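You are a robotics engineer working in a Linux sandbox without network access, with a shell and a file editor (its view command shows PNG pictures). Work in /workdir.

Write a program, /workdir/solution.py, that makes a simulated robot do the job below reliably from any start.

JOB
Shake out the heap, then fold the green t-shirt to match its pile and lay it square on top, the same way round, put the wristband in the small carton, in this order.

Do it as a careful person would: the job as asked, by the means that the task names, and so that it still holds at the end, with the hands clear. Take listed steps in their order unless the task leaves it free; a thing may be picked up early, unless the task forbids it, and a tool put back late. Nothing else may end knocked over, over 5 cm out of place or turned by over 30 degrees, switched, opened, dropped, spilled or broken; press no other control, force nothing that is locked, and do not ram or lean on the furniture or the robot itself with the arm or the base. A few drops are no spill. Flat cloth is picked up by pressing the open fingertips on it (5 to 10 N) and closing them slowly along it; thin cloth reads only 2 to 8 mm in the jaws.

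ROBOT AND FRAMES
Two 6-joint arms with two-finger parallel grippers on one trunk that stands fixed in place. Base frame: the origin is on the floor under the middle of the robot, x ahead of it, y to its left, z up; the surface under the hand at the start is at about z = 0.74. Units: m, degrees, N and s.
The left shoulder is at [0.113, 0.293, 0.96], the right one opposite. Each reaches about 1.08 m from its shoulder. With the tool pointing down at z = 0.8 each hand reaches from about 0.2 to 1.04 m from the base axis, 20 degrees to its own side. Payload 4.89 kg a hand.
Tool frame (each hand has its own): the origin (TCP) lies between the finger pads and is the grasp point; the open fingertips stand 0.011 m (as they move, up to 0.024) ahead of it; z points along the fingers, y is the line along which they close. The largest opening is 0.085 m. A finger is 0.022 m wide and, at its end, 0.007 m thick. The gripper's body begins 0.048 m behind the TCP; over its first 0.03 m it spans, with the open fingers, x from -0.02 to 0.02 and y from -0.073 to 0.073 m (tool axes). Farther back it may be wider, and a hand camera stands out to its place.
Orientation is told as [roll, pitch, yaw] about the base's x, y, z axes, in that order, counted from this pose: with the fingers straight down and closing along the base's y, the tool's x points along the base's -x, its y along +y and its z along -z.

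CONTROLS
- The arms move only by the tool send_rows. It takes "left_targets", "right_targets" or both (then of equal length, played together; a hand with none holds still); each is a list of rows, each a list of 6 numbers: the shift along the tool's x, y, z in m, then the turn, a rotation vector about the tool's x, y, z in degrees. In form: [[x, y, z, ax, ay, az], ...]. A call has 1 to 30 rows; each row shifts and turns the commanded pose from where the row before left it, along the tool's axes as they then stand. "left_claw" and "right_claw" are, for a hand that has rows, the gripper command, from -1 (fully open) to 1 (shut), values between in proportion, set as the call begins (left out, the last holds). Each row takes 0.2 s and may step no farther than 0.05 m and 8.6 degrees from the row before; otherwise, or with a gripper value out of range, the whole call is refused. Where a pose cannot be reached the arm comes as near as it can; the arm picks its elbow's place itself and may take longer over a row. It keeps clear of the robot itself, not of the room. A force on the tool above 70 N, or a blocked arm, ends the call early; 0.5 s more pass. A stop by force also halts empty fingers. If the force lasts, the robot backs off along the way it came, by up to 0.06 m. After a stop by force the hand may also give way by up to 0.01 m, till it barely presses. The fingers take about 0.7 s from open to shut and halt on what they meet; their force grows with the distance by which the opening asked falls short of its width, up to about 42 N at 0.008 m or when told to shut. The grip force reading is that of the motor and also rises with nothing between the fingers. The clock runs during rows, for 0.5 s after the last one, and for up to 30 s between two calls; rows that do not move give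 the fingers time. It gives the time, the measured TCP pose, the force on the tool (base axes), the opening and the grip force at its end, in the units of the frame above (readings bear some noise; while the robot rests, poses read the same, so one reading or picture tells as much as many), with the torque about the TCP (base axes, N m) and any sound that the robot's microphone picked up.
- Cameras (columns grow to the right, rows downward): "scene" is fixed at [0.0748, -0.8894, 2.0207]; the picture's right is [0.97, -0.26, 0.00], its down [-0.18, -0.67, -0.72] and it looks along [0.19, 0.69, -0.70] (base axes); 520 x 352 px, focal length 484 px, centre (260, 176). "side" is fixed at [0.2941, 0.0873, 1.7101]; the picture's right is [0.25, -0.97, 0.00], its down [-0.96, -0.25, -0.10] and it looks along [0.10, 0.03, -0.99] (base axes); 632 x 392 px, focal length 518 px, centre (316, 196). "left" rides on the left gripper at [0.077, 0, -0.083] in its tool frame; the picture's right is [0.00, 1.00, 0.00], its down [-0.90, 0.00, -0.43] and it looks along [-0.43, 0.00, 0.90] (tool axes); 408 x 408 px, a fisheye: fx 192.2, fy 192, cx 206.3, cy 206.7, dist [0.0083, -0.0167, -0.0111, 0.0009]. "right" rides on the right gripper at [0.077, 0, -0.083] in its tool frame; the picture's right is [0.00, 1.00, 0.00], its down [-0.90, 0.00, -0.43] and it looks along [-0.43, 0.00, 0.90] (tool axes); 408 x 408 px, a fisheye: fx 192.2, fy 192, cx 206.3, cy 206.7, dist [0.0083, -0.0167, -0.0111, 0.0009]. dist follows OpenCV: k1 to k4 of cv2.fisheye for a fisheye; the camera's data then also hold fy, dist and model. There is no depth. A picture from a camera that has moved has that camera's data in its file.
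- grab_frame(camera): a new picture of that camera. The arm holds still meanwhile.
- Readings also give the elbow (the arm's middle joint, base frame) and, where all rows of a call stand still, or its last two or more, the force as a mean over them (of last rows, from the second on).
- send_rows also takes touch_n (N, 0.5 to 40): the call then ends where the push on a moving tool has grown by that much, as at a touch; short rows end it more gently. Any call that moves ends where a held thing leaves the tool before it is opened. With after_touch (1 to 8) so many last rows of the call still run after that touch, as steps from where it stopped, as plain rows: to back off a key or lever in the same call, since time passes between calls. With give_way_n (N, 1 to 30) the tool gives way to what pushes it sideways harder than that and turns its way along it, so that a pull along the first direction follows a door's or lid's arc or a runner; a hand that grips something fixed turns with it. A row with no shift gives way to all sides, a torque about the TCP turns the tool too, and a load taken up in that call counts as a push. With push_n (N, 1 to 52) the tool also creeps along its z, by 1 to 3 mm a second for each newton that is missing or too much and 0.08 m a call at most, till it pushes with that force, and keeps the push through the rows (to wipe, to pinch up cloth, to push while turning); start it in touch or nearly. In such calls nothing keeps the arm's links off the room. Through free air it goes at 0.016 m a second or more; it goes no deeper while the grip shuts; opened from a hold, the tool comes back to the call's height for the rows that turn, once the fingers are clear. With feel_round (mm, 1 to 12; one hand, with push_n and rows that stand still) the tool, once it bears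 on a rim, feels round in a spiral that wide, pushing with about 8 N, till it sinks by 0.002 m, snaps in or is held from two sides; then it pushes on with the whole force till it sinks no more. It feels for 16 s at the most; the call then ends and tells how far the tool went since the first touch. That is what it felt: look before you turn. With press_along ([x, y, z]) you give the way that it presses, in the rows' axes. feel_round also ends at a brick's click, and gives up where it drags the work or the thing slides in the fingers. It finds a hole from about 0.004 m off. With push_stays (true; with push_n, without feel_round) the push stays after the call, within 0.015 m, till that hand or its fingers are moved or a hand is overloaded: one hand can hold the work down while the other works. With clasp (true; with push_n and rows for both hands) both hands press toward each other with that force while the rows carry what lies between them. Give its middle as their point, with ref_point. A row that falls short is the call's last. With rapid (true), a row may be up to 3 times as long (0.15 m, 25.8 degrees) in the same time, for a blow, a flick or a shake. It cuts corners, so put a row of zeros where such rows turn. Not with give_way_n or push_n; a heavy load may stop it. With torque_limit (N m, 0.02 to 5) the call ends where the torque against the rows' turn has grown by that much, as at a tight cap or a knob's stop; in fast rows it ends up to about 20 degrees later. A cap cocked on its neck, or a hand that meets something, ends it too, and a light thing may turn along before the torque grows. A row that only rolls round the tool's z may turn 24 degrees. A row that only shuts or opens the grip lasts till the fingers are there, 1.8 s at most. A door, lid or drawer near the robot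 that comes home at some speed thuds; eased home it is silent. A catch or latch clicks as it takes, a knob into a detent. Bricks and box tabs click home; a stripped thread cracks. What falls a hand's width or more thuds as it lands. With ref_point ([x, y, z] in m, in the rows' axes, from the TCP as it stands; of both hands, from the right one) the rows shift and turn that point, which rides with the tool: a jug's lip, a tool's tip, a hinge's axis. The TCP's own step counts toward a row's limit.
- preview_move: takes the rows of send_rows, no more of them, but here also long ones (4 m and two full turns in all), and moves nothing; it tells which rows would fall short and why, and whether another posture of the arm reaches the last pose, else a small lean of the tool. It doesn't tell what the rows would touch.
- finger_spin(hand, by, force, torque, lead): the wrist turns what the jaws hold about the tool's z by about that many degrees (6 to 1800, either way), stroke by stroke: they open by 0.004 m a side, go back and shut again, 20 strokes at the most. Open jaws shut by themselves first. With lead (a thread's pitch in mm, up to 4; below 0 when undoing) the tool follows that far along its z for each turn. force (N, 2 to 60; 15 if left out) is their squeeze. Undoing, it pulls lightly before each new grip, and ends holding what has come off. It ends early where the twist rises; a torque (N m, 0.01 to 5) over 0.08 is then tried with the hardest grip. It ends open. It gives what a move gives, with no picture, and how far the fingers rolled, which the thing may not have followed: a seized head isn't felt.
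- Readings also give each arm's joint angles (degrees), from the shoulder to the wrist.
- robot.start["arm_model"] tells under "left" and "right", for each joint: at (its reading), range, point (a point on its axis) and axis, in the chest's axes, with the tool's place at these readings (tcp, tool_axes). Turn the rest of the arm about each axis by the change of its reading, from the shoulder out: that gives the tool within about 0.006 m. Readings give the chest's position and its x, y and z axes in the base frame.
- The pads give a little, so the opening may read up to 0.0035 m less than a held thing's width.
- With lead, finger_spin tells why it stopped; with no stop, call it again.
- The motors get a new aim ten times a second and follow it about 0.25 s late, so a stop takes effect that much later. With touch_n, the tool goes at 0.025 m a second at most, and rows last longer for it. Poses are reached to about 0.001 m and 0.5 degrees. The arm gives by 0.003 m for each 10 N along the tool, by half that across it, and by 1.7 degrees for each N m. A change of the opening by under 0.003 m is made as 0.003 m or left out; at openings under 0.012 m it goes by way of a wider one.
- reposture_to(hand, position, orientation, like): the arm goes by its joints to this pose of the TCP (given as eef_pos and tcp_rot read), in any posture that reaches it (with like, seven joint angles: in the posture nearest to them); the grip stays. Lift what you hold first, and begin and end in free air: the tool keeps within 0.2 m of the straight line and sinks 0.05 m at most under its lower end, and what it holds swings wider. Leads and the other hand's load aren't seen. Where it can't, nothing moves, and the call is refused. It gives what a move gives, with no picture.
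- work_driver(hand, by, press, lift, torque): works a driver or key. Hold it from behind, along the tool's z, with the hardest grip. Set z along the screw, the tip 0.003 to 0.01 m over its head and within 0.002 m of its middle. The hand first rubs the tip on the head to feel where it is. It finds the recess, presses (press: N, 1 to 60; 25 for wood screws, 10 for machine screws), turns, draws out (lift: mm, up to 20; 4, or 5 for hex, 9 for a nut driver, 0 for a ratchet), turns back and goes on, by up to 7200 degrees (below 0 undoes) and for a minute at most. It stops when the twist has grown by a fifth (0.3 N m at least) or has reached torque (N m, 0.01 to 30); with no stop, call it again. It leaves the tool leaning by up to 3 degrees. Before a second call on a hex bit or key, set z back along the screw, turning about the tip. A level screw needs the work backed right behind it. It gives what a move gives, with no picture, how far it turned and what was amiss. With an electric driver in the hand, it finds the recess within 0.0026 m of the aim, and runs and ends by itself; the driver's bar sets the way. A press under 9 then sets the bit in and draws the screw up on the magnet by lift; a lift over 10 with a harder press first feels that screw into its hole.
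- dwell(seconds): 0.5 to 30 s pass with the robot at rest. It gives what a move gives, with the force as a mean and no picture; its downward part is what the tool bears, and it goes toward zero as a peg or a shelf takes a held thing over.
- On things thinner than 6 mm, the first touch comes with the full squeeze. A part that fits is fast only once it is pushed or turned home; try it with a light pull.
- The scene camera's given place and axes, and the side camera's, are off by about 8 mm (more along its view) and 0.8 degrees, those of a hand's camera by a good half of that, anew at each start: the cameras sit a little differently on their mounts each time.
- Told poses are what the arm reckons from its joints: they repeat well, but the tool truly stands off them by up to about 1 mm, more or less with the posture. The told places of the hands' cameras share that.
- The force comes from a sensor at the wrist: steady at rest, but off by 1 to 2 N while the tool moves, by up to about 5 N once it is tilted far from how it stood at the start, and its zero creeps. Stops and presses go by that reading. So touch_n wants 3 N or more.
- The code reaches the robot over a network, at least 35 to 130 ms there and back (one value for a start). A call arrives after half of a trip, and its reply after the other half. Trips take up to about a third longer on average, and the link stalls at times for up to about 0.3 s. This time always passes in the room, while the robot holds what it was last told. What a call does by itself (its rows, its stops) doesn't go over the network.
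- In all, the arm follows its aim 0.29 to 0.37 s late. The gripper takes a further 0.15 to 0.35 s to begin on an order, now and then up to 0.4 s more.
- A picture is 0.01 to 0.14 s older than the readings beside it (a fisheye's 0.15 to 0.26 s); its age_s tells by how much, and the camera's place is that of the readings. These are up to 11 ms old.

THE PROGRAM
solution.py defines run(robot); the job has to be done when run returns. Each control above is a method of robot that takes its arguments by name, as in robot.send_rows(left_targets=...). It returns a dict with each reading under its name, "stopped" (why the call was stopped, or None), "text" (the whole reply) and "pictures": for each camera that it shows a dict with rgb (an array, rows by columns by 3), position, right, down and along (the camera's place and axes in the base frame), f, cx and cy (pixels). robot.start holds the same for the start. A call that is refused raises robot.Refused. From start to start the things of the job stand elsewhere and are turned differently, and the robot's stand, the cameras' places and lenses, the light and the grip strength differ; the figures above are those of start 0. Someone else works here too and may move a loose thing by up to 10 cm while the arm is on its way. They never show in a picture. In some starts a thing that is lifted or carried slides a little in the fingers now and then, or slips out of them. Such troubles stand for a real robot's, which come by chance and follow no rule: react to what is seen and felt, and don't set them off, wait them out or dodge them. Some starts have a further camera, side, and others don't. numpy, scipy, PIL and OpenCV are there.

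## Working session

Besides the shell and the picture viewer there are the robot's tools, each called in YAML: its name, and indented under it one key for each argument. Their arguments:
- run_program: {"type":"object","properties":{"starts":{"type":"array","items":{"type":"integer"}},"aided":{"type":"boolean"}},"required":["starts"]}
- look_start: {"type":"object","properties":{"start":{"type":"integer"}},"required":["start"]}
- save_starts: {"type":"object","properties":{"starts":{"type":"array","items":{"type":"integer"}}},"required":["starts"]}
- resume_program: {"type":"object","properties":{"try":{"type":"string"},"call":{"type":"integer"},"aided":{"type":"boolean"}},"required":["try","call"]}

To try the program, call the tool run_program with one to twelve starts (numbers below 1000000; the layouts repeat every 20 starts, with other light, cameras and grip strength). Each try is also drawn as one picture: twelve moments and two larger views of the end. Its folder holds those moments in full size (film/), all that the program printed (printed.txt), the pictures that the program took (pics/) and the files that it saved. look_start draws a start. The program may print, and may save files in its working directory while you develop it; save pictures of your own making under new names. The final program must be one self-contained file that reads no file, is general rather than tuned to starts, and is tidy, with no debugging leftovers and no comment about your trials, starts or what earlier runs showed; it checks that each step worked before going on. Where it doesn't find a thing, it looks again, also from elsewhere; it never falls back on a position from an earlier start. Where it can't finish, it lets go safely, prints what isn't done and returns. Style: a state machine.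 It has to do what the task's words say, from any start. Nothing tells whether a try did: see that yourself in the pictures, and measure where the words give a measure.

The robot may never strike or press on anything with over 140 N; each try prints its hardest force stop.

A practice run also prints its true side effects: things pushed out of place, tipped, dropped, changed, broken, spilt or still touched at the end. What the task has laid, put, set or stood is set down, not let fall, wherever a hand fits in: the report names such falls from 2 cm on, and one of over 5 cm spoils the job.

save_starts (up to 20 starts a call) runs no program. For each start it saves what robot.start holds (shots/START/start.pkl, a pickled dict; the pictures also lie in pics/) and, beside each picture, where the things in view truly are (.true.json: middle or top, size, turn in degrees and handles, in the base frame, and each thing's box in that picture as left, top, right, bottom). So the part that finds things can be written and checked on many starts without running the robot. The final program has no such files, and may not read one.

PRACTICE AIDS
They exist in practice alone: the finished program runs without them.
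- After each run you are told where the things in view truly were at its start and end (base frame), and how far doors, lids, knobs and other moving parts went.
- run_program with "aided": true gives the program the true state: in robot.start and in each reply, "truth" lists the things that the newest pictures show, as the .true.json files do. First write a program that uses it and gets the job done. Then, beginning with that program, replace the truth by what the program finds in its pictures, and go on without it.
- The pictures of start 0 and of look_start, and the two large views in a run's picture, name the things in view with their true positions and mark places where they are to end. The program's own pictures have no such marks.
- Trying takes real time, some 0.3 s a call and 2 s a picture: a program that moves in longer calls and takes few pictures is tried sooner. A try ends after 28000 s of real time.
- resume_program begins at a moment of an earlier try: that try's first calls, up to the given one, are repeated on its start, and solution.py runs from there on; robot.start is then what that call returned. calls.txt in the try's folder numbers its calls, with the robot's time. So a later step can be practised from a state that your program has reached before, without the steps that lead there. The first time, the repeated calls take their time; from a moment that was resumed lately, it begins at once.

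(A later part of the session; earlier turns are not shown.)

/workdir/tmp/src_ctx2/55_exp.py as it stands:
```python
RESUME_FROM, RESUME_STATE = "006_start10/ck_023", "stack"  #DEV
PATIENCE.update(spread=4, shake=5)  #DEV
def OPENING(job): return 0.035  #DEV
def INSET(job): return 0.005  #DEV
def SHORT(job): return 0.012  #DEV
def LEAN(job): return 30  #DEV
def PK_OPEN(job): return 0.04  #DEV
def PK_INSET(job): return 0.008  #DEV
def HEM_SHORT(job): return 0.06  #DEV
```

View /workdir/tmp/m.png

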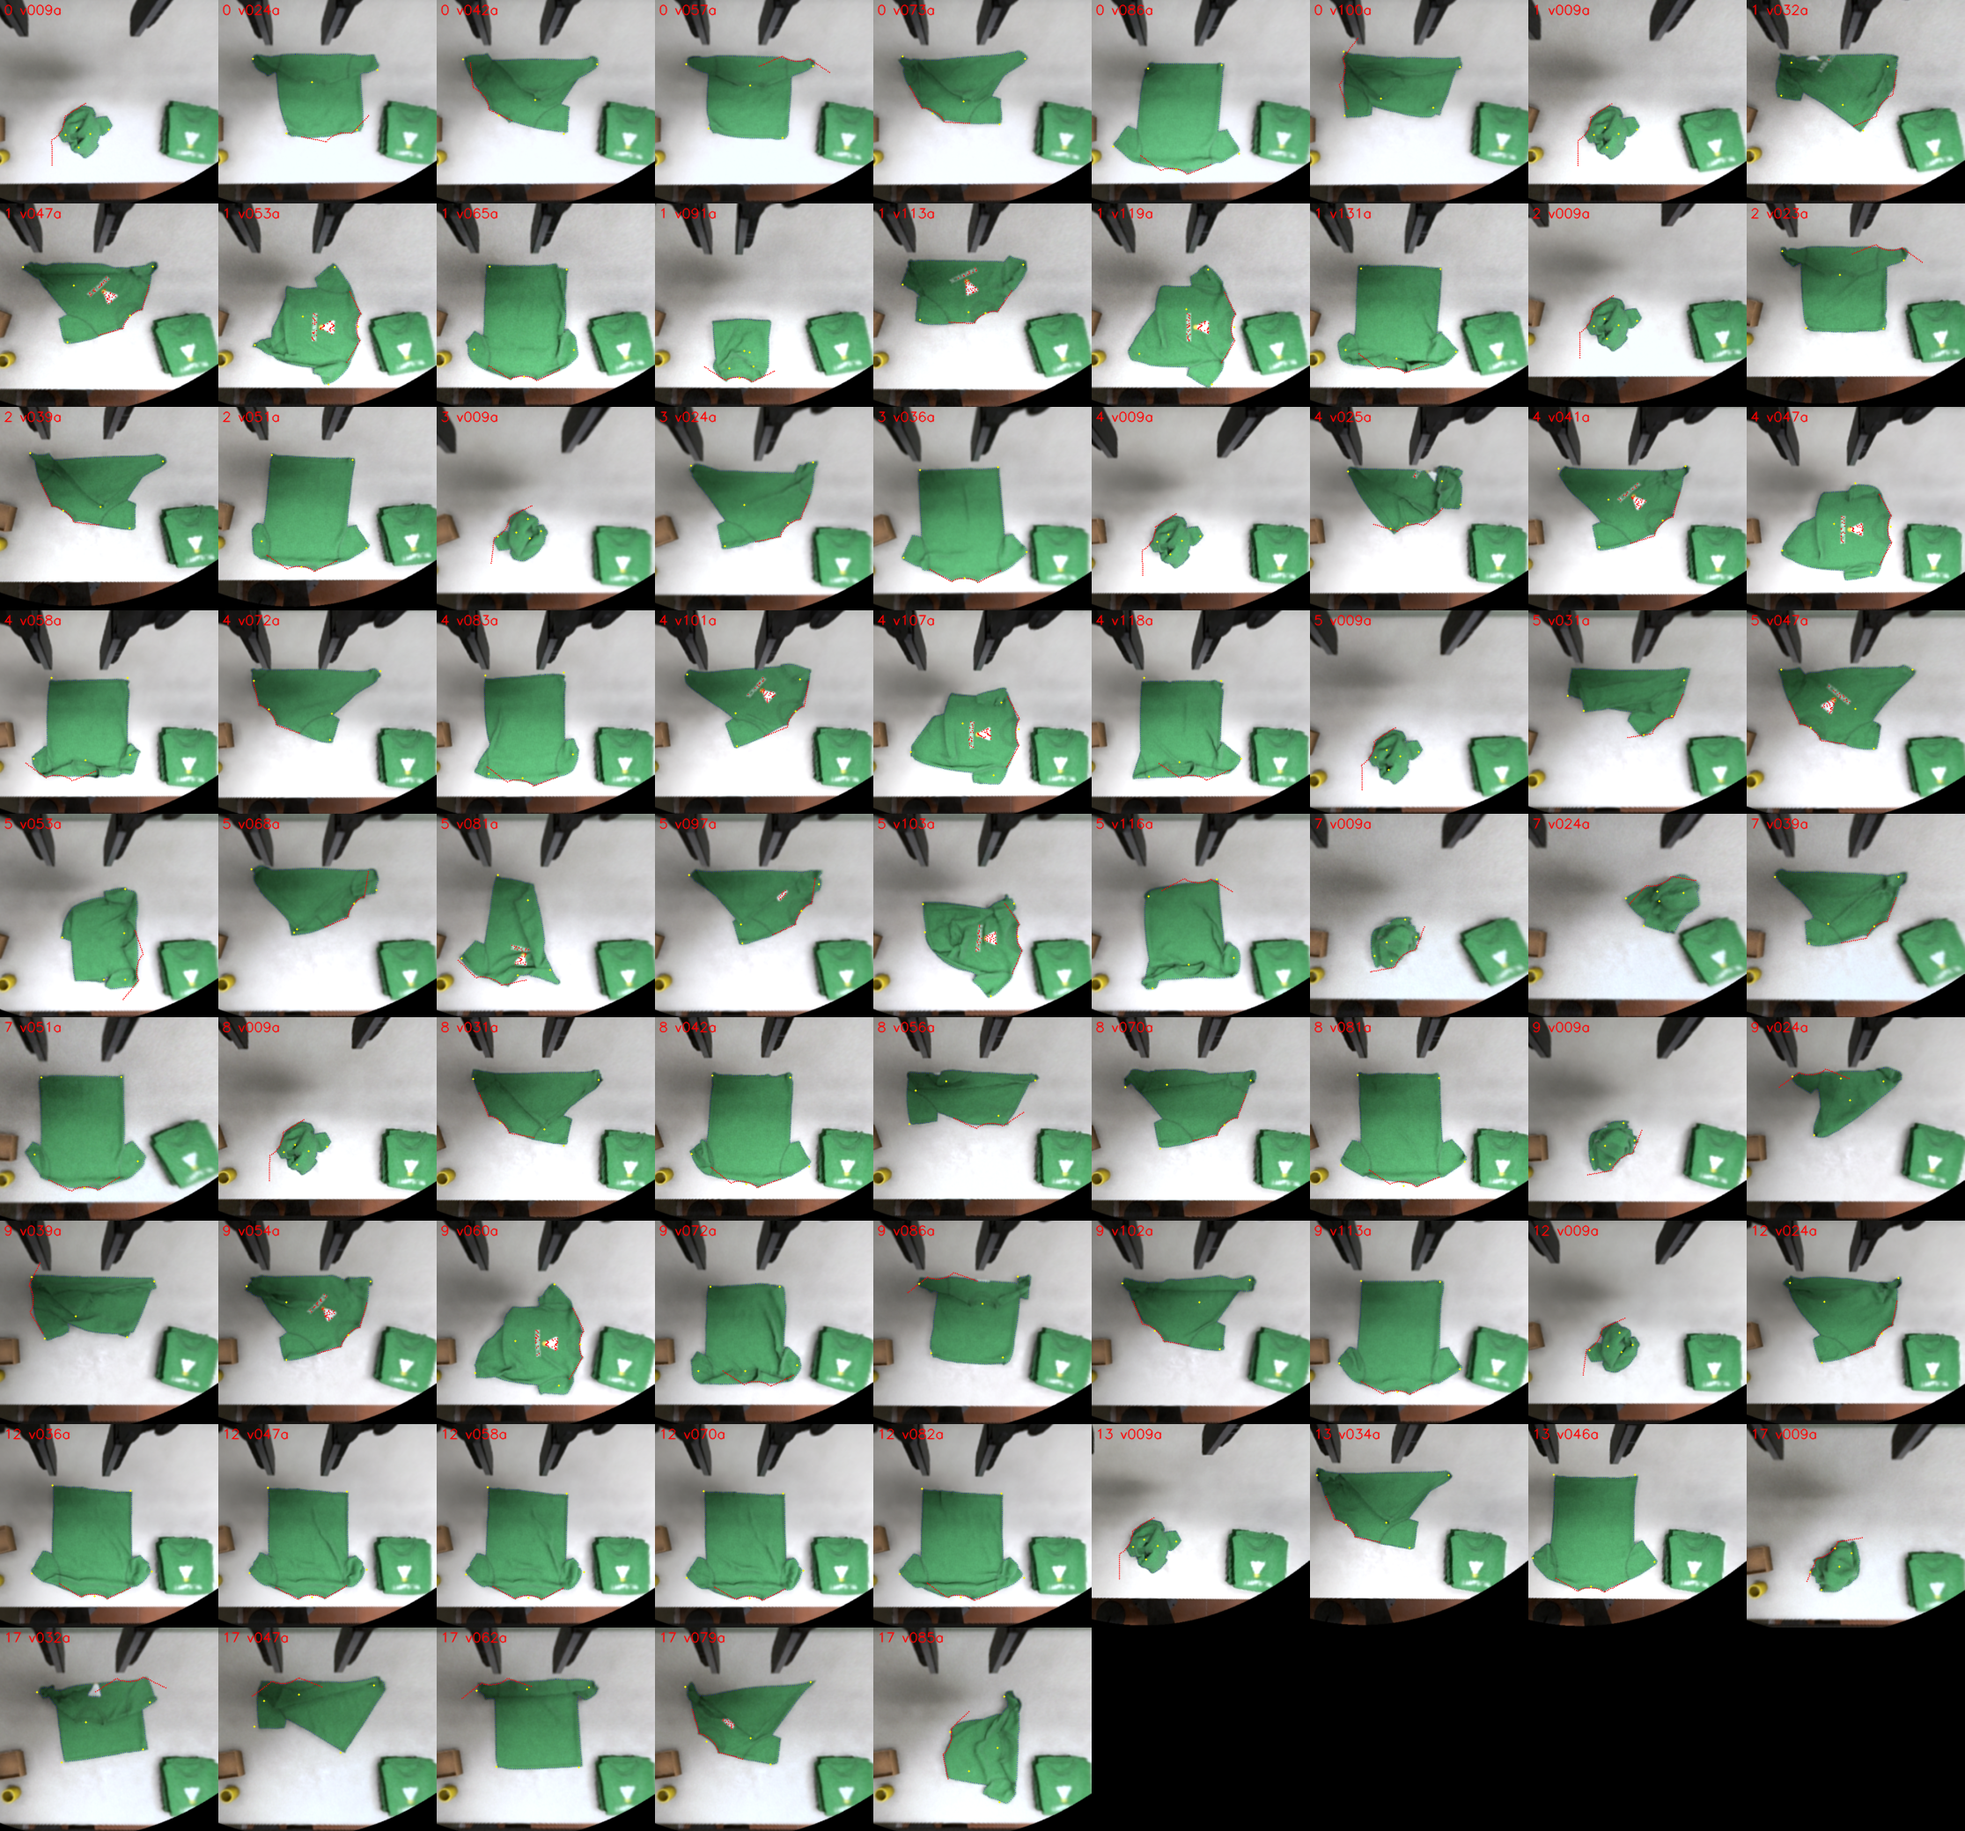

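```bash
cd /workdir && wc -l src/* && cat src/10_base.py src/15_dev.py src/20_motion.py
```

```text
   93 src/10_base.py
    2 src/15_dev.py
  209 src/20_motion.py
  121 src/30_vision.py
  120 src/40_shirt.py
   56 src/50_things.py
    4 src/55_exp.py
  536 src/60_job.py
 1141 total
import time, pickle  #DEV
from collections import Counter
from contextlib import suppress

import cv2
import numpy as np
from scipy import ndimage
from scipy.spatial.transform import Rotation

HANDS = ("left", "right")
OTHER = {"left": "right", "right": "left"}
SIDE = {"left": 1.0, "right": -1.0}
UP = np.array([0.0, 0.0, 1.0])
TOOL_DOWN = np.diag([-1.0, 1.0, -1.0])
MAX_OPENING = 0.085
TIP = 0.023                 # fingertips ahead of the TCP, jaws half shut or more
SHUT_TIP = 0.0245
GIVE = 0.0003               # the arm's give along the tool, m per N
PINCH = 0.045               # the opening from which an edge of cloth is pinched
TAUT = 2.0                  # the pull at which cloth counts as taut, N
FAST = 0.085                # the length of a row through free air
TABLE_DEPTH = 0.80
SHELF_DEPTH, SHELF_HEIGHT = 0.25, 0.56      # the shelf on the far wall, over the table
FREE_BEHIND = 0.24          # free room behind the robot's middle
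GRIP_SPAN = 0.15            # between the hands, at an end of the narrow, folded t-shirt
PATIENCE = {"assess": 40, "shake": 16, "pull_apart": 16, "spread": 16, "fold_side": 12}  # else 8 entries a state
STEPS = ("shaking out the heap", "folding the t-shirt", "laying it on its pile", "putting the wristband in the carton")


def say(*a):  #DEV
    with open("log.txt", "a") as f: print(*a, file=f)  #DEV


# ------------------------------------------------------------------ geometry

def unit(v):
    v = np.asarray(v, float)
    return v / (np.linalg.norm(v) + 1e-12)


def heading(degrees):
    return np.array([np.cos(np.radians(degrees)), np.sin(np.radians(degrees))])


def bearing(v):
    return float(np.degrees(np.arctan2(v[1], v[0])))


def wrap(degrees, period=360.0):
    return (degrees + period / 2) % period - period / 2


def at(xy, z):
    return np.array([xy[0], xy[1], z], float)


def turn(axis, degrees):
    return Rotation.from_rotvec(unit(axis) * np.radians(degrees)).as_matrix()


def tool(yaw=0.0, point=None, lean=0.0):
    """Tool axes: fingers down and turned by yaw, then leant to point toward a level direction."""
    axes = turn(UP, yaw) @ TOOL_DOWN
    return axes if point is None else leant(axes, point, lean)


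def leant(axes, point, lean):
    return turn(np.cross(at(point, 0.0), UP), lean) @ axes


class Frame:
    """A place and a heading on the table. Own coordinates: across (to the left), along."""

    def __init__(self, origin, angle):
        self.origin, self.angle = np.array(origin[:2], float), float(angle)
        self.along, self.across = heading(angle), heading(angle + 90)

    def world(self, points):
        points = np.asarray(points, float)
        return self.origin + points[..., :1] * self.across + points[..., 1:2] * self.along

    def own(self, points):
        d = np.asarray(points, float)[..., :2] - self.origin
        return np.stack([d @ self.across, d @ self.along], -1)


def resample(line, spacing):
    line = np.asarray(line, float)
    s = np.r_[0, np.cumsum(np.linalg.norm(np.diff(line, axis=0), axis=1))]
    t = np.linspace(0, s[-1], max(int(s[-1] / spacing), 1) + 1)
    return np.stack([np.interp(t, s, line[:, k]) for k in range(line.shape[1])], 1)


ARM_MODEL = {'left': {'at': [-22.56, -27.4, 0.0, 123.3, 95.87, 89.98, -22.54], 'range': [[-170.0, 170.0], [-95.0, 112.0], [0.0, 0.0], [2.0, 164.0], [-66.0, 273.0], [-170.0, 170.0], [-175.0, 175.0]], 'point': [[0.06, 0.42, 0.0], [0.113, 0.2926, 0.0], [0.113, 0.2926, 0.0], [-0.1179, 0.3385, 0.3773], [0.2421, 0.4881, 0.3371], [0.2909, 0.3708, 0.3371], [0.3832, 0.4091, 0.237]], 'axis': [[0.0, 0.0, -1.0], [-0.3837, 0.9235, 0.0], [0.0, 0.0, 0.0], [-0.3837, 0.9235, 0.0], [0.3837, -0.9235, 0.0], [0.9235, 0.3837, -0.0005], [0.0003, 0.0005, 1.0]], 'slides': [False, False, False, False, False, False, False], 'tcp': [0.3832, 0.4091, 0.095], 'tool_axes': [[-1.0, -0.0004, 0.0003], [-0.0004, 1.0, -0.0005], [-0.0003, -0.0005, -1.0]]}, 'right': {'at': [22.91, 16.59, 0.0, 90.71, 107.36, 90.0, 22.92], 'range': [[-170.0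, 170.0], [-95.0, 112.0], [0.0, 0.0], [2.0, 164.0], [-66.0, 273.0], [-170.0, 170.0], [-175.0, 175.0]], 'point': [[0.06, -0.42, 0.0], [0.0063, -0.2929, 0.0], [0.0063, -0.2929, 0.0], [0.169, -0.3663, 0.4073], [0.5138, -0.2206, 0.2908], [0.4644, -0.1036, 0.2908], [0.5566, -0.0647, 0.1909]], 'axis': [[0.0, 0.0, 1.0], [-0.3893, 0.9211, 0.0], [0.0, 0.0, 0.0], [-0.3893, 0.9211, 0.0], [0.3893, -0.9211, 0.0], [-0.9211, -0.3893, -0.0011], [0.001, 0.0004, -1.0]], 'slides': [False, False, False, False, False, False, False], 'tcp': [0.5567, -0.0646, 0.0488], 'tool_axes': [[-1.0, 0.0002, -0.001], [0.0002, 1.0, 0.0004], [0.001, 0.0004, -1.0]]}}  #DEV
LAYOUTS = [[0.3832, 0.4091, 1.0549], [0.3897, 0.4027, 1.0241], [0.4582, 0.323, 1.0887], [0.459, 0.3215, 1.0991], [0.4316, 0.3576, 1.1061], [0.3797, 0.4126, 1.0722], [0.3986, 0.3938, 1.1127], [0.4005, 0.3921, 1.0831], [0.4692, 0.3652, 1.0887], [0.3862, 0.407, 1.0261], [0.4207, 0.3701, 1.0473], [0.4431, 0.4112, 1.0912], [0.4031, 0.3894, 1.0558], [0.3678, 0.4954, 1.0465], [0.3945, 0.3979, 1.0675], [0.3753, 0.4172, 1.0678], [0.412, 0.3797, 1.0277], [0.4893, 0.3888, 1.0689], [0.4342, 0.3543, 1.0527], [0.5193, 0.371, 1.0295]]  #DEV
# -------------------------------------------------------------------- motion

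class Setback(Exception):
    """A step did not go as planned; the hands let go and the table is looked at anew."""


class Room:
    """What the arms have to keep clear of. The edges are filled in from a picture."""

    def __init__(self):
        self.table = 0.74
        self.near, self.far, self.left = 0.18, 0.98, 0.68

    @property
    def front(self):
        """Where the part of the table begins that the hands can work on."""
        return max(self.near, 0.24)

    def admits(self, balls):
        x, y, z, radius = balls.T
        under_shelf = (x + radius > self.far - SHELF_DEPTH) & (z + radius > self.table + SHELF_HEIGHT)
        at_wall = (x + radius > self.far) | (y + radius > self.left + 0.015)
        return not np.any(under_shelf | at_wall | (x - radius < -FREE_BEHIND))


class Kinematics:
    """One arm, from the model that the robot gives of itself."""

    def __init__(self, model, chest):
        joints = [k for k, (low, high) in enumerate(model["range"]) if high > low]
        self.home, self.limits, self.points, self.axes = (
            np.array(model[key], float)[joints] for key in ("at", "range", "point", "axis"))
        self.joints = joints
        self.points += chest
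        self.tcp, self.tool = np.array(model["tcp"]) + chest, np.array(model["tool_axes"]).T

    def forward(self, angles):
        turns = Rotation.from_rotvec(self.axes * np.radians(angles - self.home)[:, None]).as_matrix()
        axes, shift, points, lines = np.eye(3), np.zeros(3), [], []
        for point, line, step in zip(self.points, self.axes, turns):
            points.append(axes @ point + shift)
            lines.append(axes @ line)
            shift, axes = shift + axes @ (point - step @ point), axes @ step
        return axes @ self.tcp + shift, axes @ self.tool, np.array(points), np.array(lines)

    def solve(self, position, axes, angles, least_bend=12.0):
        """Joint angles for a pose, with the arm not fully stretched, or None."""
        for _ in range(30):
            tcp, now, points, lines = self.forward(angles)
            error = np.r_[position - tcp, 0.3 * Rotation.from_matrix(axes @ now.T).as_rotvec()]
            if np.linalg.norm(error) < 0.001:
                return angles if angles[2] > least_bend else None
            rates = np.r_[np.cross(lines, tcp - points).T, 0.3 * lines.T]
            step = np.degrees(rates.T @ np.linalg.solve(rates @ rates.T + 1e-4 * np.eye(6), error))
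            angles = np.clip(angles + step * min(1, 30 / np.abs(step).max()), *self.limits.T)
        return None

    def balls(self, angles):
        """Balls (x, y, z, radius) that cover the arm from the upper arm to the fingertips."""
        tcp, axes, points, _ = self.forward(angles)
        ahead, side = axes[:, 2], unit((points[1] - points[0]) * [1, 1, 0])
        wrist, elbow = tcp - 0.242 * ahead, points[2] + 0.131 * side
        links = [(points[1], elbow, 0.055), (elbow, points[2], 0.062), (points[2], points[3], 0.045),
                 (points[3] + 0.02 * unit(points[3] - points[4]), points[4], 0.045),
                 (points[4], wrist, 0.045), (wrist - 0.02 * ahead, tcp - 0.1 * ahead, 0.043),
                 (tcp - 0.07 * ahead - 0.035 * axes[:, 1], tcp - 0.07 * ahead + 0.035 * axes[:, 1], 0.025),
                 (tcp, tcp - 0.07 * ahead, 0.015), (tcp - 0.1 * ahead, tcp - 0.09 * ahead + 0.08 * axes[:, 0], 0.02)]
        share = np.linspace(0, 1, 8)[:, None]
        return np.vstack([np.c_[a + share * (b - a), np.full(8, radius)] for a, b, radius in links])


def descent(poses, height):
    """The stations that come down to poses from that far above them, slowly at the end."""
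    return [dict({hand: (position + above * UP, axes) for hand, (position, axes) in poses.items()}, step=step)
            for above, step in ((height, FAST), (0.02, 0.048), (0.0, 0.01))]


class Arms:
    """Both arms, moved by poses (position, axes) in the base frame."""

    def __init__(self, robot, room):
        self.robot, self.room, self.reading = robot, room, robot.start
        model = robot.start["arm_model"]  #FINAL
        model = robot.start.get("arm_model") or ARM_MODEL  #DEV
        self.arm = {h: Kinematics(model[h], np.array(robot.start["chest position"])) for h in HANDS}
        self.pose = {h: self.measured(h) for h in HANDS}
        self.gripping = set()
        self.t0, self.calls = time.time(), 0  #DEV

    def measured(self, hand):
        axes = Rotation.from_euler("xyz", self.reading[hand + "_tcp_rot"], degrees=True).as_matrix()
        return np.array(self.reading[hand + "_eef_pos"], float), axes @ TOOL_DOWN

    def position(self, hand):
        return self.pose[hand][0]

    def axes(self, hand):
        return self.pose[hand][1]

    def opening(self, hand):
        return self.reading[hand + "_gripper_width"]

    def force(self, hand):
        return np.array(self.reading[hand + "_contact_force"], float)

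    def angles(self, hand):
        return np.array(self.reading[hand + "_joint angles"], float)[self.arm[hand].joints]

    def holds(self, hand):
        return hand in self.gripping and self.opening(hand) > 0.0008

    def admits(self, hand, pose):
        angles = self.arm[hand].solve(*pose, self.arm[hand].home * [0, 1, 1, 1, 1, 0], least_bend=20.0)
        return angles is not None and self.room.admits(self.arm[hand].balls(angles))

    def eased(self, hand, position, axes, way=None):
        """The pose, leant about the fingertips and away from the shoulder as far as reach and room ask."""
        way = np.asarray(position)[:2] - self.arm[hand].points[0, :2] if way is None else way
        for lean in range(0, 61, 5):
            tilted = leant(axes, way, lean)
            pose = position + TIP * (axes - tilted)[:, 2], tilted
            if self.admits(hand, pose):
                break
        return pose

    def plan(self, stations, step, turn_step):
        """One pose for each row and hand. A station names poses by hand, and may set step or rows."""
        paths = {h: [self.pose[h]] for h in HANDS if any(h in station for station in stations)}
        for station in stations:
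            legs = {}
            for hand, path in paths.items():
                position, axes = station.get(hand, path[-1])
                legs[hand] = position - path[-1][0], Rotation.from_matrix(path[-1][1].T @ axes).as_rotvec()
            rows = int(np.ceil(max([station.get("rows", 1)] + [
                max(np.linalg.norm(shift) / station.get("step", step), np.degrees(np.linalg.norm(spin)) / turn_step)
                for shift, spin in legs.values()])))
            for hand, (shift, spin) in legs.items():
                position, axes = paths[hand][-1]
                paths[hand] += [(position + shift * k / rows, axes @ Rotation.from_rotvec(spin * k / rows).as_matrix())
                                for k in range(1, rows + 1)]
        return paths

    def objection(self, paths, margin=0.005):
        """Why the paths can't be gone, or None."""
        angles = {h: self.angles(h) for h in HANDS}
        balls = {h: self.arm[h].balls(angles[h]) for h in HANDS}
        for k in range(1, len(next(iter(paths.values())))):
            for hand, path in paths.items():
                angles[hand] = self.arm[hand].solve(*path[k], angles[hand])
                if angles[hand] is None:
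                    return f"the {hand} hand can't reach {np.round(path[k][0], 2)}"
                balls[hand] = self.arm[hand].balls(angles[hand])
                if not self.room.admits(balls[hand]):
                    return f"the {hand} arm would meet the room at {np.round(path[k][0], 2)}"
            a, b = balls["left"], balls["right"]
            if (np.linalg.norm(a[:, None, :3] - b[None, :, :3], axis=2) - a[:, None, 3] - b[None, :, 3]).min() < margin:
                return "the arms would meet"
        return None

    def can(self, *stations, margin=0.005):
        return self.objection(self.plan(stations, 0.05, 12.0), margin) is None

    def move(self, *stations, step=0.048, jaws=None, **options):
        """Goes through the stations. True if it was stopped by the touch that was asked for."""
        rapid = max(station.get("step", step) for station in stations) > 0.05
        paths = self.plan(stations, step, 16.0 if rapid else 8.4)
        objection = self.objection(paths)
        if objection:
            raise Setback(objection)
        if rapid:
            options["rapid"] = True
        for hand, opening in (jaws or {}).items():
            options[hand + "_claw"] = 1 - 2 * opening / MAX_OPENING
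        for first in range(0, len(next(iter(paths.values()))) - 1, 30):
            pieces = {hand: path[first:first + 31] for hand, path in paths.items()}
            rows = {hand + "_targets": [[*map(float, a.T @ (q - p)),
                                         *map(float, Rotation.from_matrix(a.T @ b).as_rotvec(degrees=True))]
                                        for (p, a), (q, b) in zip(piece, piece[1:])]
                    for hand, piece in pieces.items()}
            self.reading = self.robot.send_rows(**rows, **options)
            self.pose.update({hand: piece[-1] for hand, piece in pieces.items()})
            self.log(pieces)  #DEV
            stop = self.reading["stopped"]
            short = any(np.linalg.norm(self.measured(h)[0] - self.position(h)) > 0.02 for h in pieces)
            if stop or short:
                self.pose.update({hand: self.measured(hand) for hand in pieces})
                if "touch_n" in options and stop:
                    return True
                say(self.reading["text"])  #DEV
                raise Setback(stop or "an arm fell short")
        return False

    def set_jaws(self, hands, opening, gripping=False):
        self.gripping = self.gripping | set(hands) if gripping else self.gripping - set(hands)
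        self.move({hand: self.pose[hand] for hand in hands}, jaws={hand: opening for hand in hands})

    def shifted(self, hands, by):
        return {hand: (self.position(hand) + by, self.axes(hand)) for hand in hands}

    def picture(self, hand):
        reply = self.robot.grab_frame(camera=hand)
        self.truth = reply.get("truth"); self.calls += 1  #DEV
        return reply["pictures"][hand]

    def log(self, hands):  #DEV
        r = self.reading; self.calls += 1  #DEV
        say("    #%d t%.1f r%.0f" % (self.calls, r["time_s"], time.time() - self.t0), *["%s %s %s w%.1f F%s" % (h[0], np.round(r[h + "_eef_pos"], 3).tolist(), [round(v) for v in r[h + "_tcp_rot"]], 1000 * self.opening(h), [round(v) for v in self.force(h)]) for h in hands], r["stopped"] or "", *[x for x in r["text"].split("\n") if ":" not in x])  #DEV
```

```bash
cd /workdir && cat src/30_vision.py src/40_shirt.py
```

```text
# -------------------------------------------------------------------- vision

CELL = 0.002
X_FAR, X_NEAR, Y_LEFT, Y_RIGHT = 1.14, 0.12, 0.72, -0.82
GRID = np.stack(np.meshgrid(np.arange(X_FAR, X_NEAR, -CELL), np.arange(Y_LEFT, Y_RIGHT, -CELL),
                            indexing="ij"), -1).astype(np.float32)
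RING = 0.035 * np.array([heading(angle) for angle in range(0, 360, 10)])


def to_cell(points):
    points = np.asarray(points, float)
    return np.stack([(Y_LEFT - points[..., 1]) / CELL, (X_FAR - points[..., 0]) / CELL], -1)


def from_cell(cells):
    cells = np.asarray(cells, float)
    return np.stack([X_FAR - cells[..., 1] * CELL, Y_LEFT - cells[..., 0] * CELL], -1)


def sample(image, points):
    cells = to_cell(points)
    return ndimage.map_coordinates(image, [cells[..., 1], cells[..., 0]], order=1, mode="nearest")


def filled(polygon):
    mask = np.zeros(GRID.shape[:2], np.uint8)
    cv2.fillPoly(mask, [np.round(to_cell(polygon) * 16).astype(np.int32)], 1, shift=4)
    return mask > 0


def disc(radius):
    size = 2 * int(round(radius / CELL)) + 1
    return cv2.getStructuringElement(cv2.MORPH_ELLIPSE, (size, size))


def grown(mask, by):
    grow = cv2.dilate if by > 0 else cv2.erode
    return grow(mask.astype(np.uint8), disc(abs(by))) > 0


def patches(mask, least_area):
    """The connected parts of a mask, holes filled, largest first."""
    contours, _ = cv2.findContours(mask.astype(np.uint8), cv2.RETR_EXTERNAL, cv2.CHAIN_APPROX_NONE)
    contours = [c for c in contours if cv2.contourArea(c) * CELL ** 2 >= least_area]
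    return [Patch(c) for c in sorted(contours, key=cv2.contourArea, reverse=True)]


class Patch:
    """A region of the table, as a mask and as an outline."""

    def __init__(self, contour):
        mask = np.zeros(GRID.shape[:2], np.uint8)
        cv2.drawContours(mask, [contour], -1, 1, cv2.FILLED)
        self.mask = mask > 0
        self.points = GRID[self.mask].astype(float)
        self.area = len(self.points) * CELL ** 2
        self.centre = self.points.mean(0)
        line = ndimage.gaussian_filter1d(from_cell(contour[:, 0]), 1.0, axis=0, mode="wrap")
        self.outline = resample(np.vstack([line, line[:1]]), 0.003)[:-1]
        self._distance = None

    def distance(self, points):
        """Signed distance to the outline, negative inside."""
        if self._distance is None:
            inside = self.mask.astype(np.uint8)
            field = (cv2.distanceTransform(1 - inside, cv2.DIST_L2, 5)
                     - cv2.distanceTransform(inside, cv2.DIST_L2, 5))
            self._distance = cv2.GaussianBlur((field - 0.5 * np.sign(field)) * CELL, (0, 0), 0.8)
        return sample(self._distance, points)

    def inward(self, point, reach=0.035):
        """The direction from a point of the outline into the region."""
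        near = self.points[np.linalg.norm(self.points - point, axis=1) < reach]
        return unit((near.mean(0) if len(near) else self.centre) - point)

    def nearest(self, point):
        return self.outline[np.argmin(np.linalg.norm(self.outline - point, axis=1))]


def project(camera, points):
    """Picture columns and rows of points of the base frame, and whether they are in view."""
    axes = np.array([camera["right"], camera["down"], camera["along"]], np.float32)
    x, y, z = np.moveaxis((points - np.asarray(camera["position"], np.float32)) @ axes.T, -1, 0)
    radius = np.hypot(x, y) + 1e-9
    angle = np.arctan2(radius, z)
    k1, k2, k3, k4 = (float(k) for k in camera["dist"])
    square = angle * angle
    scale = angle * (1 + square * (k1 + square * (k2 + square * (k3 + square * k4)))) / radius
    return camera["cx"] + camera["f"] * scale * x, camera["cy"] + camera["fy"] * scale * y, angle < 1.07


class TopView:
    """A hand camera's picture, drawn from straight above on a level plane."""

    def __init__(self, camera, z):
        self.camera, self.z = camera, z
        self.eye = np.asarray(camera["position"], float)
        column, row, self.seen = project(camera, np.dstack([GRID, np.full(GRID.shape[:2], z, np.float32)]))
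        picture = np.asarray(camera["rgb"], np.float32)
        self.rgb = cv2.remap(picture, column.astype(np.float32), row.astype(np.float32), cv2.INTER_LINEAR)
        self.rgb *= self.seen[..., None]
        colours = self.rgb[::6, ::6][self.seen[::6, ::6]]
        pale = colours[np.ptp(colours, axis=1) < 0.35 * colours.max(1)]
        bright = pale[pale.sum(1) >= np.percentile(pale.sum(1), 40)]
        self.colour = cv2.GaussianBlur(self.rgb / np.median(bright, axis=0).astype(np.float32), (0, 0), 0.7)
        self.red, self.green, self.blue = np.moveaxis(self.colour, -1, 0)

    def cloth(self):
        tint = (self.green - self.red) / (self.green + 0.04)
        mask = (tint > 0.22) & (self.green - self.blue > 0.1 * self.green + 0.01) & (self.green > 0.07)
        return cv2.morphologyEx(mask.astype(np.uint8), cv2.MORPH_OPEN, disc(CELL)) > 0

    def raised(self, points, z):
        """Where points of this view truly lie if they are at the height z."""
        return self.eye[:2] + (np.asarray(points) - self.eye[:2]) * (self.eye[2] - z) / (self.eye[2] - self.z)

    def lowered(self, points, z):
        """Where points at the height z show in this view."""
        return self.eye[:2] + (np.asarray(points) - self.eye[:2]) * (self.eye[2] - self.z) / (self.eye[2] - z)


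# ------------------------------------------------------------- shirt outline

# Half of the flat shirt, from the middle of the collar's top: across, and along toward the hem.
NECK, COLLAR, SEAM, ARM = (0.0, 0.016), (0.055, 0.0), (0.145, 0.050), (0.190, 0.076)
CUFF_TOP, CUFF_LOW, ARMPIT, HEM = (0.259, 0.129), (0.208, 0.199), (0.168, 0.186), (0.168, 0.472)
NECKLINE = [NECK, (0.022, 0.014), (0.042, 0.008), COLLAR]
SHOULDER_WEIGHTS = np.array([3.0, 1.0, 1.0])     # of the misfits of the neckline and the two shoulders


def mirrored(points, side=-1.0):
    return np.asarray(points, float) * [side, 1.0]


def traced(half, spacing=0.008):
    """Points and outward normals along a piece of the outline and its mirror image."""
    line = resample(np.vstack([mirrored(half)[:0:-1], half]), spacing)
    tangent = np.gradient(line, axis=0)
    tangent /= np.linalg.norm(tangent, axis=1, keepdims=True)
    return line, np.stack([tangent[:, 1], -tangent[:, 0]], 1)


def snapped(patch, frame, points, slack=0.006, rounds=12):
    """The frame moved so that the given own points come onto the patch's outline."""
    for _ in range(rounds):
        world = frame.world(points)
        gap = patch.distance(world)
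        slope = np.stack([patch.distance(world + d) - patch.distance(world - d)
                          for d in np.eye(2) * CELL], 1) / (2 * CELL)
        arm = world - frame.origin
        rows = np.c_[slope, arm[:, 0] * slope[:, 1] - arm[:, 1] * slope[:, 0]]
        weighted = rows.T / (1 + (gap / slack) ** 2) ** 2
        step = -np.linalg.solve(weighted @ rows + np.diag([0.3, 0.3, 0.003]), weighted @ gap)
        frame = Frame(frame.origin + step[:2], frame.angle + np.degrees(step[2]))
    return frame


def misfit(patch, world, normals, gap=0.02, angle=30.0):
    """0 for a point that lies on the outline and faces its way, 1 for one that is off by gap or by angle."""
    slope = [patch.distance(world + 0.004 * d) - patch.distance(world - 0.004 * d)
             for d in (normals[..., ::-1] * [-1, 1], normals)]
    return np.minimum(np.abs(patch.distance(world)) / gap + np.abs(np.degrees(np.arctan2(*slope))) / angle, 1.0)


def find_shoulders(patch):
    """The frame in which collar and shoulders best fit the outline, and the misfit of the three."""
    points, normals = traced(NECKLINE + [SEAM, ARM])
    parts = [np.abs(points[:, 0]) < 0.065, points[:, 0] >= 0.065, points[:, 0] <= -0.065]

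    def rate(costs):
        return np.stack([costs[..., part].mean(-1) for part in parts], -1)

    def turned(vectors, angle):
        c, s = np.cos(angle)[..., None], np.sin(angle)[..., None]
        return np.stack([vectors[:, 1] * c - vectors[:, 0] * s, vectors[:, 1] * s + vectors[:, 0] * c], -1)

    line = patch.outline
    chord = (np.roll(line, -12, 0) - np.roll(line, 12, 0))[::2]
    angles = np.arctan2(chord[:, 1], chord[:, 0]) + np.pi / 2
    inward = np.c_[np.cos(angles), np.sin(angles)]
    angles += np.pi * (patch.distance(line[::2] + 0.01 * inward) > patch.distance(line[::2] - 0.01 * inward))
    angles = (angles[:, None] + np.radians([-16, -8, 0, 8, 16])).ravel()
    origins = np.repeat(line[::2], 5, 0) - NECK[1] * np.c_[np.cos(angles), np.sin(angles)]
    coarse = rate(misfit(patch, origins[:, None] + turned(points, angles), turned(normals, angles), 0.04, 60.0))
    best = None
    for k in np.argsort(2 * coarse[:, 0] + coarse[:, 1:].min(1) + 0.5 * coarse[:, 1:].max(1))[:16]:
        frame = snapped(patch, Frame(origins[k], np.degrees(angles[k])), points)
        costs = [misfit(patch, frame.world(points[parts[0]]), frame.world(normals[parts[0]]) - frame.origin).mean()]
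        grips = []
        for side, part in ((1, parts[1]), (-1, parts[2])):
            hinge = mirrored(COLLAR, side)
            swung = [Frame(frame.world(hinge), frame.angle + swing) for swing in range(-15, 16, 3)]
            fits = [misfit(patch, f.world(points[part] - hinge), f.world(normals[part]) - f.origin).mean()
                    for f in swung]
            costs.append(min(fits))
            grips.append(swung[int(np.argmin(fits))])
        if best is None or costs @ SHOULDER_WEIGHTS < best[1] @ SHOULDER_WEIGHTS:
            best = frame, np.array(costs), grips
    return best


def toward_hem(patch, collar):
    """The collar's frame, turned so that it heads for the middle of the hem."""
    own = collar.own(patch.points)
    low = own[(own[:, 1] > 0.36) & (own[:, 1] < 0.42)]
    drift = (low[:, 0].min() + low[:, 0].max()) / 2 if len(low) else 0.0
    return Frame(collar.origin, collar.angle + np.degrees(np.arctan2(drift, 0.39)))


class Layout:
    """A t-shirt's outline in a frame that heads from the collar to the hem."""

    def __init__(self, patch, frame):
        self.patch, self.frame = patch, frame
        self.points, self.outline = frame.own(patch.points), frame.own(patch.outline)

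    def edge(self, side, along):
        """How far out the cloth reaches on one side, at a distance from the collar."""
        near = self.outline[np.abs(self.outline[:, 1] - along) < 0.006, 0]
        return float(np.max(side * near)) if len(near) else 0.0

    def end(self, across, way=1.0):
        """Where the cloth ends toward the hem, or toward the collar, at a distance from the middle."""
        near = self.outline[np.abs(self.outline[:, 0] - across) < 0.006, 1]
        return way * float(np.max(way * near)) if len(near) else 0.0

    def sleeve(self, side):
        """The share of a sleeve that lies outside the body."""
        shape = np.array([(0.18, 0.07), CUFF_TOP, CUFF_LOW, (0.18, 0.19)], np.float32)
        out = (side * self.points[:, 0] > 0.18) & (self.points[:, 1] < 0.24)
        return out.sum() * CELL ** 2 / cv2.contourArea(shape)

    def cuff(self, side):
        """The middle of a sleeve's end, and the direction into the sleeve."""
        outward = mirrored(heading(32), side)
        line = self.outline[(self.outline[:, 1] < 0.24) & (side * self.outline[:, 0] > 0.1)]
        reach = line @ outward
        point = self.patch.nearest(self.frame.world(line[reach > reach.max() - 0.012].mean(0)))
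        return point, self.patch.inward(point, 0.025)
```

```bash
cd /workdir && cat src/50_things.py src/55_exp.py; cat tools/build.py
```

```text
# ------------------------------------------------------ table, pile and carton

def table_edges(view):
    """The near and the left edge of the table, from the steps in brightness."""
    grey = np.where(view.seen & ~grown(view.cloth(), 0.01), np.log(view.blue + 0.1), np.inf)
    xs, ys = GRID[:, 0, 0], GRID[0, :, 1]

    def drops(lines):
        counts = np.isfinite(lines).sum(1)
        profile = np.where(counts > 20, np.sort(lines, 1)[np.arange(len(lines)), counts // 3], np.nan)
        return np.nan_to_num(np.roll(profile, 3) - np.roll(profile, -3))

    step = drops(grey[:, np.abs(ys - view.eye[1]) < 0.3]) * ((xs > 0.14) & (xs < 0.36))
    first = np.argmax(step > 0.5 * step.max())
    near = float(xs[first + np.argmax(step[first:first + 6])])
    step = -drops(grey[(xs > near + 0.02) & (xs < near + 0.4)].T) * ((ys > 0.45) & (ys < 0.7))
    return near, float(ys[np.argmax(step)])


def boxed(points):
    """The smallest rectangle round points: a frame at its middle that heads away, and its sizes."""
    centre, size, angle = cv2.minAreaRect(np.asarray(points, np.float32))
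    frame = Frame(centre, wrap(angle, 90.0))
    return frame, np.ptp(frame.own(points), axis=0)


def corners(frame, size):
    return frame.world(np.array([[1, 1], [-1, 1], [-1, -1], [1, -1]]) * np.asarray(size) / 2)


def band_mask(view):
    warm = np.minimum(view.red, view.green)
    mask = (view.blue < 0.55 * warm) & (view.green > 0.78 * view.red) & (view.red > 0.85 * view.green) & (warm > 0.12)
    return cv2.morphologyEx(mask.astype(np.uint8), cv2.MORPH_CLOSE, disc(0.008)) > 0


def carton_mask(view):
    return ((view.green < 0.82 * view.red) & (view.blue < 0.68 * view.red) & (view.green > 0.45 * view.red)
            & (view.red > 0.12))


def print_of(view, patch):
    """The points of the pale print that lie within a patch of cloth."""
    pale = view.red > 0.5 * (np.median(view.red[patch.mask]) + np.median(view.red[grown(patch.mask, 0.03) & ~patch.mask]))
    return GRID[pale & grown(patch.mask, -0.012)].astype(float)


def height_between(first, second, region):
    """The height of a level, patterned region, from two views of it."""
    points = GRID[filled(region)].astype(float)
    heights = first.z + np.arange(-0.05, 0.06, 0.001)
    own = sample(first.red, points)
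    scores = [np.corrcoef(own, sample(second.red, second.lowered(first.raised(points, z), z)))[0, 1] for z in heights]
    return float(heights[np.argmax(scores)])


RESUME_FROM, RESUME_STATE = "", None  #DEV
PATIENCE.update(spread=5, shake=5, stack=1, unstack=0, fold_side=4)  #DEV
def SHORT(job): return 0.014  #DEV
def HEM_SHORT(job): return 0.05  #DEV
import glob,sys,re
final='final' in sys.argv
out=[]
for f in sorted(glob.glob('/workdir/src/[0-9]*.py')):
    for l in open(f):
        t=l.rstrip('\n')
        if t.endswith('#DEV'):
            if not final: out.append(t)
        elif t.endswith('#FINAL'):
            if final: out.append(t[:-6].rstrip())
        else: out.append(t)
s='\n'.join(out)+'\n'
if final:
    s=re.sub(r'\n{4,}','\n\n\n',s); s=re.sub(r'\n\n\n(    )',r'\n\n\1',s).lstrip('\n')
open(sys.argv[2] if len(sys.argv)>2 else '/workdir/solution.py','w').write(s)
compile(s,'s','exec'); print(len(s.split('\n')),'lines')
```

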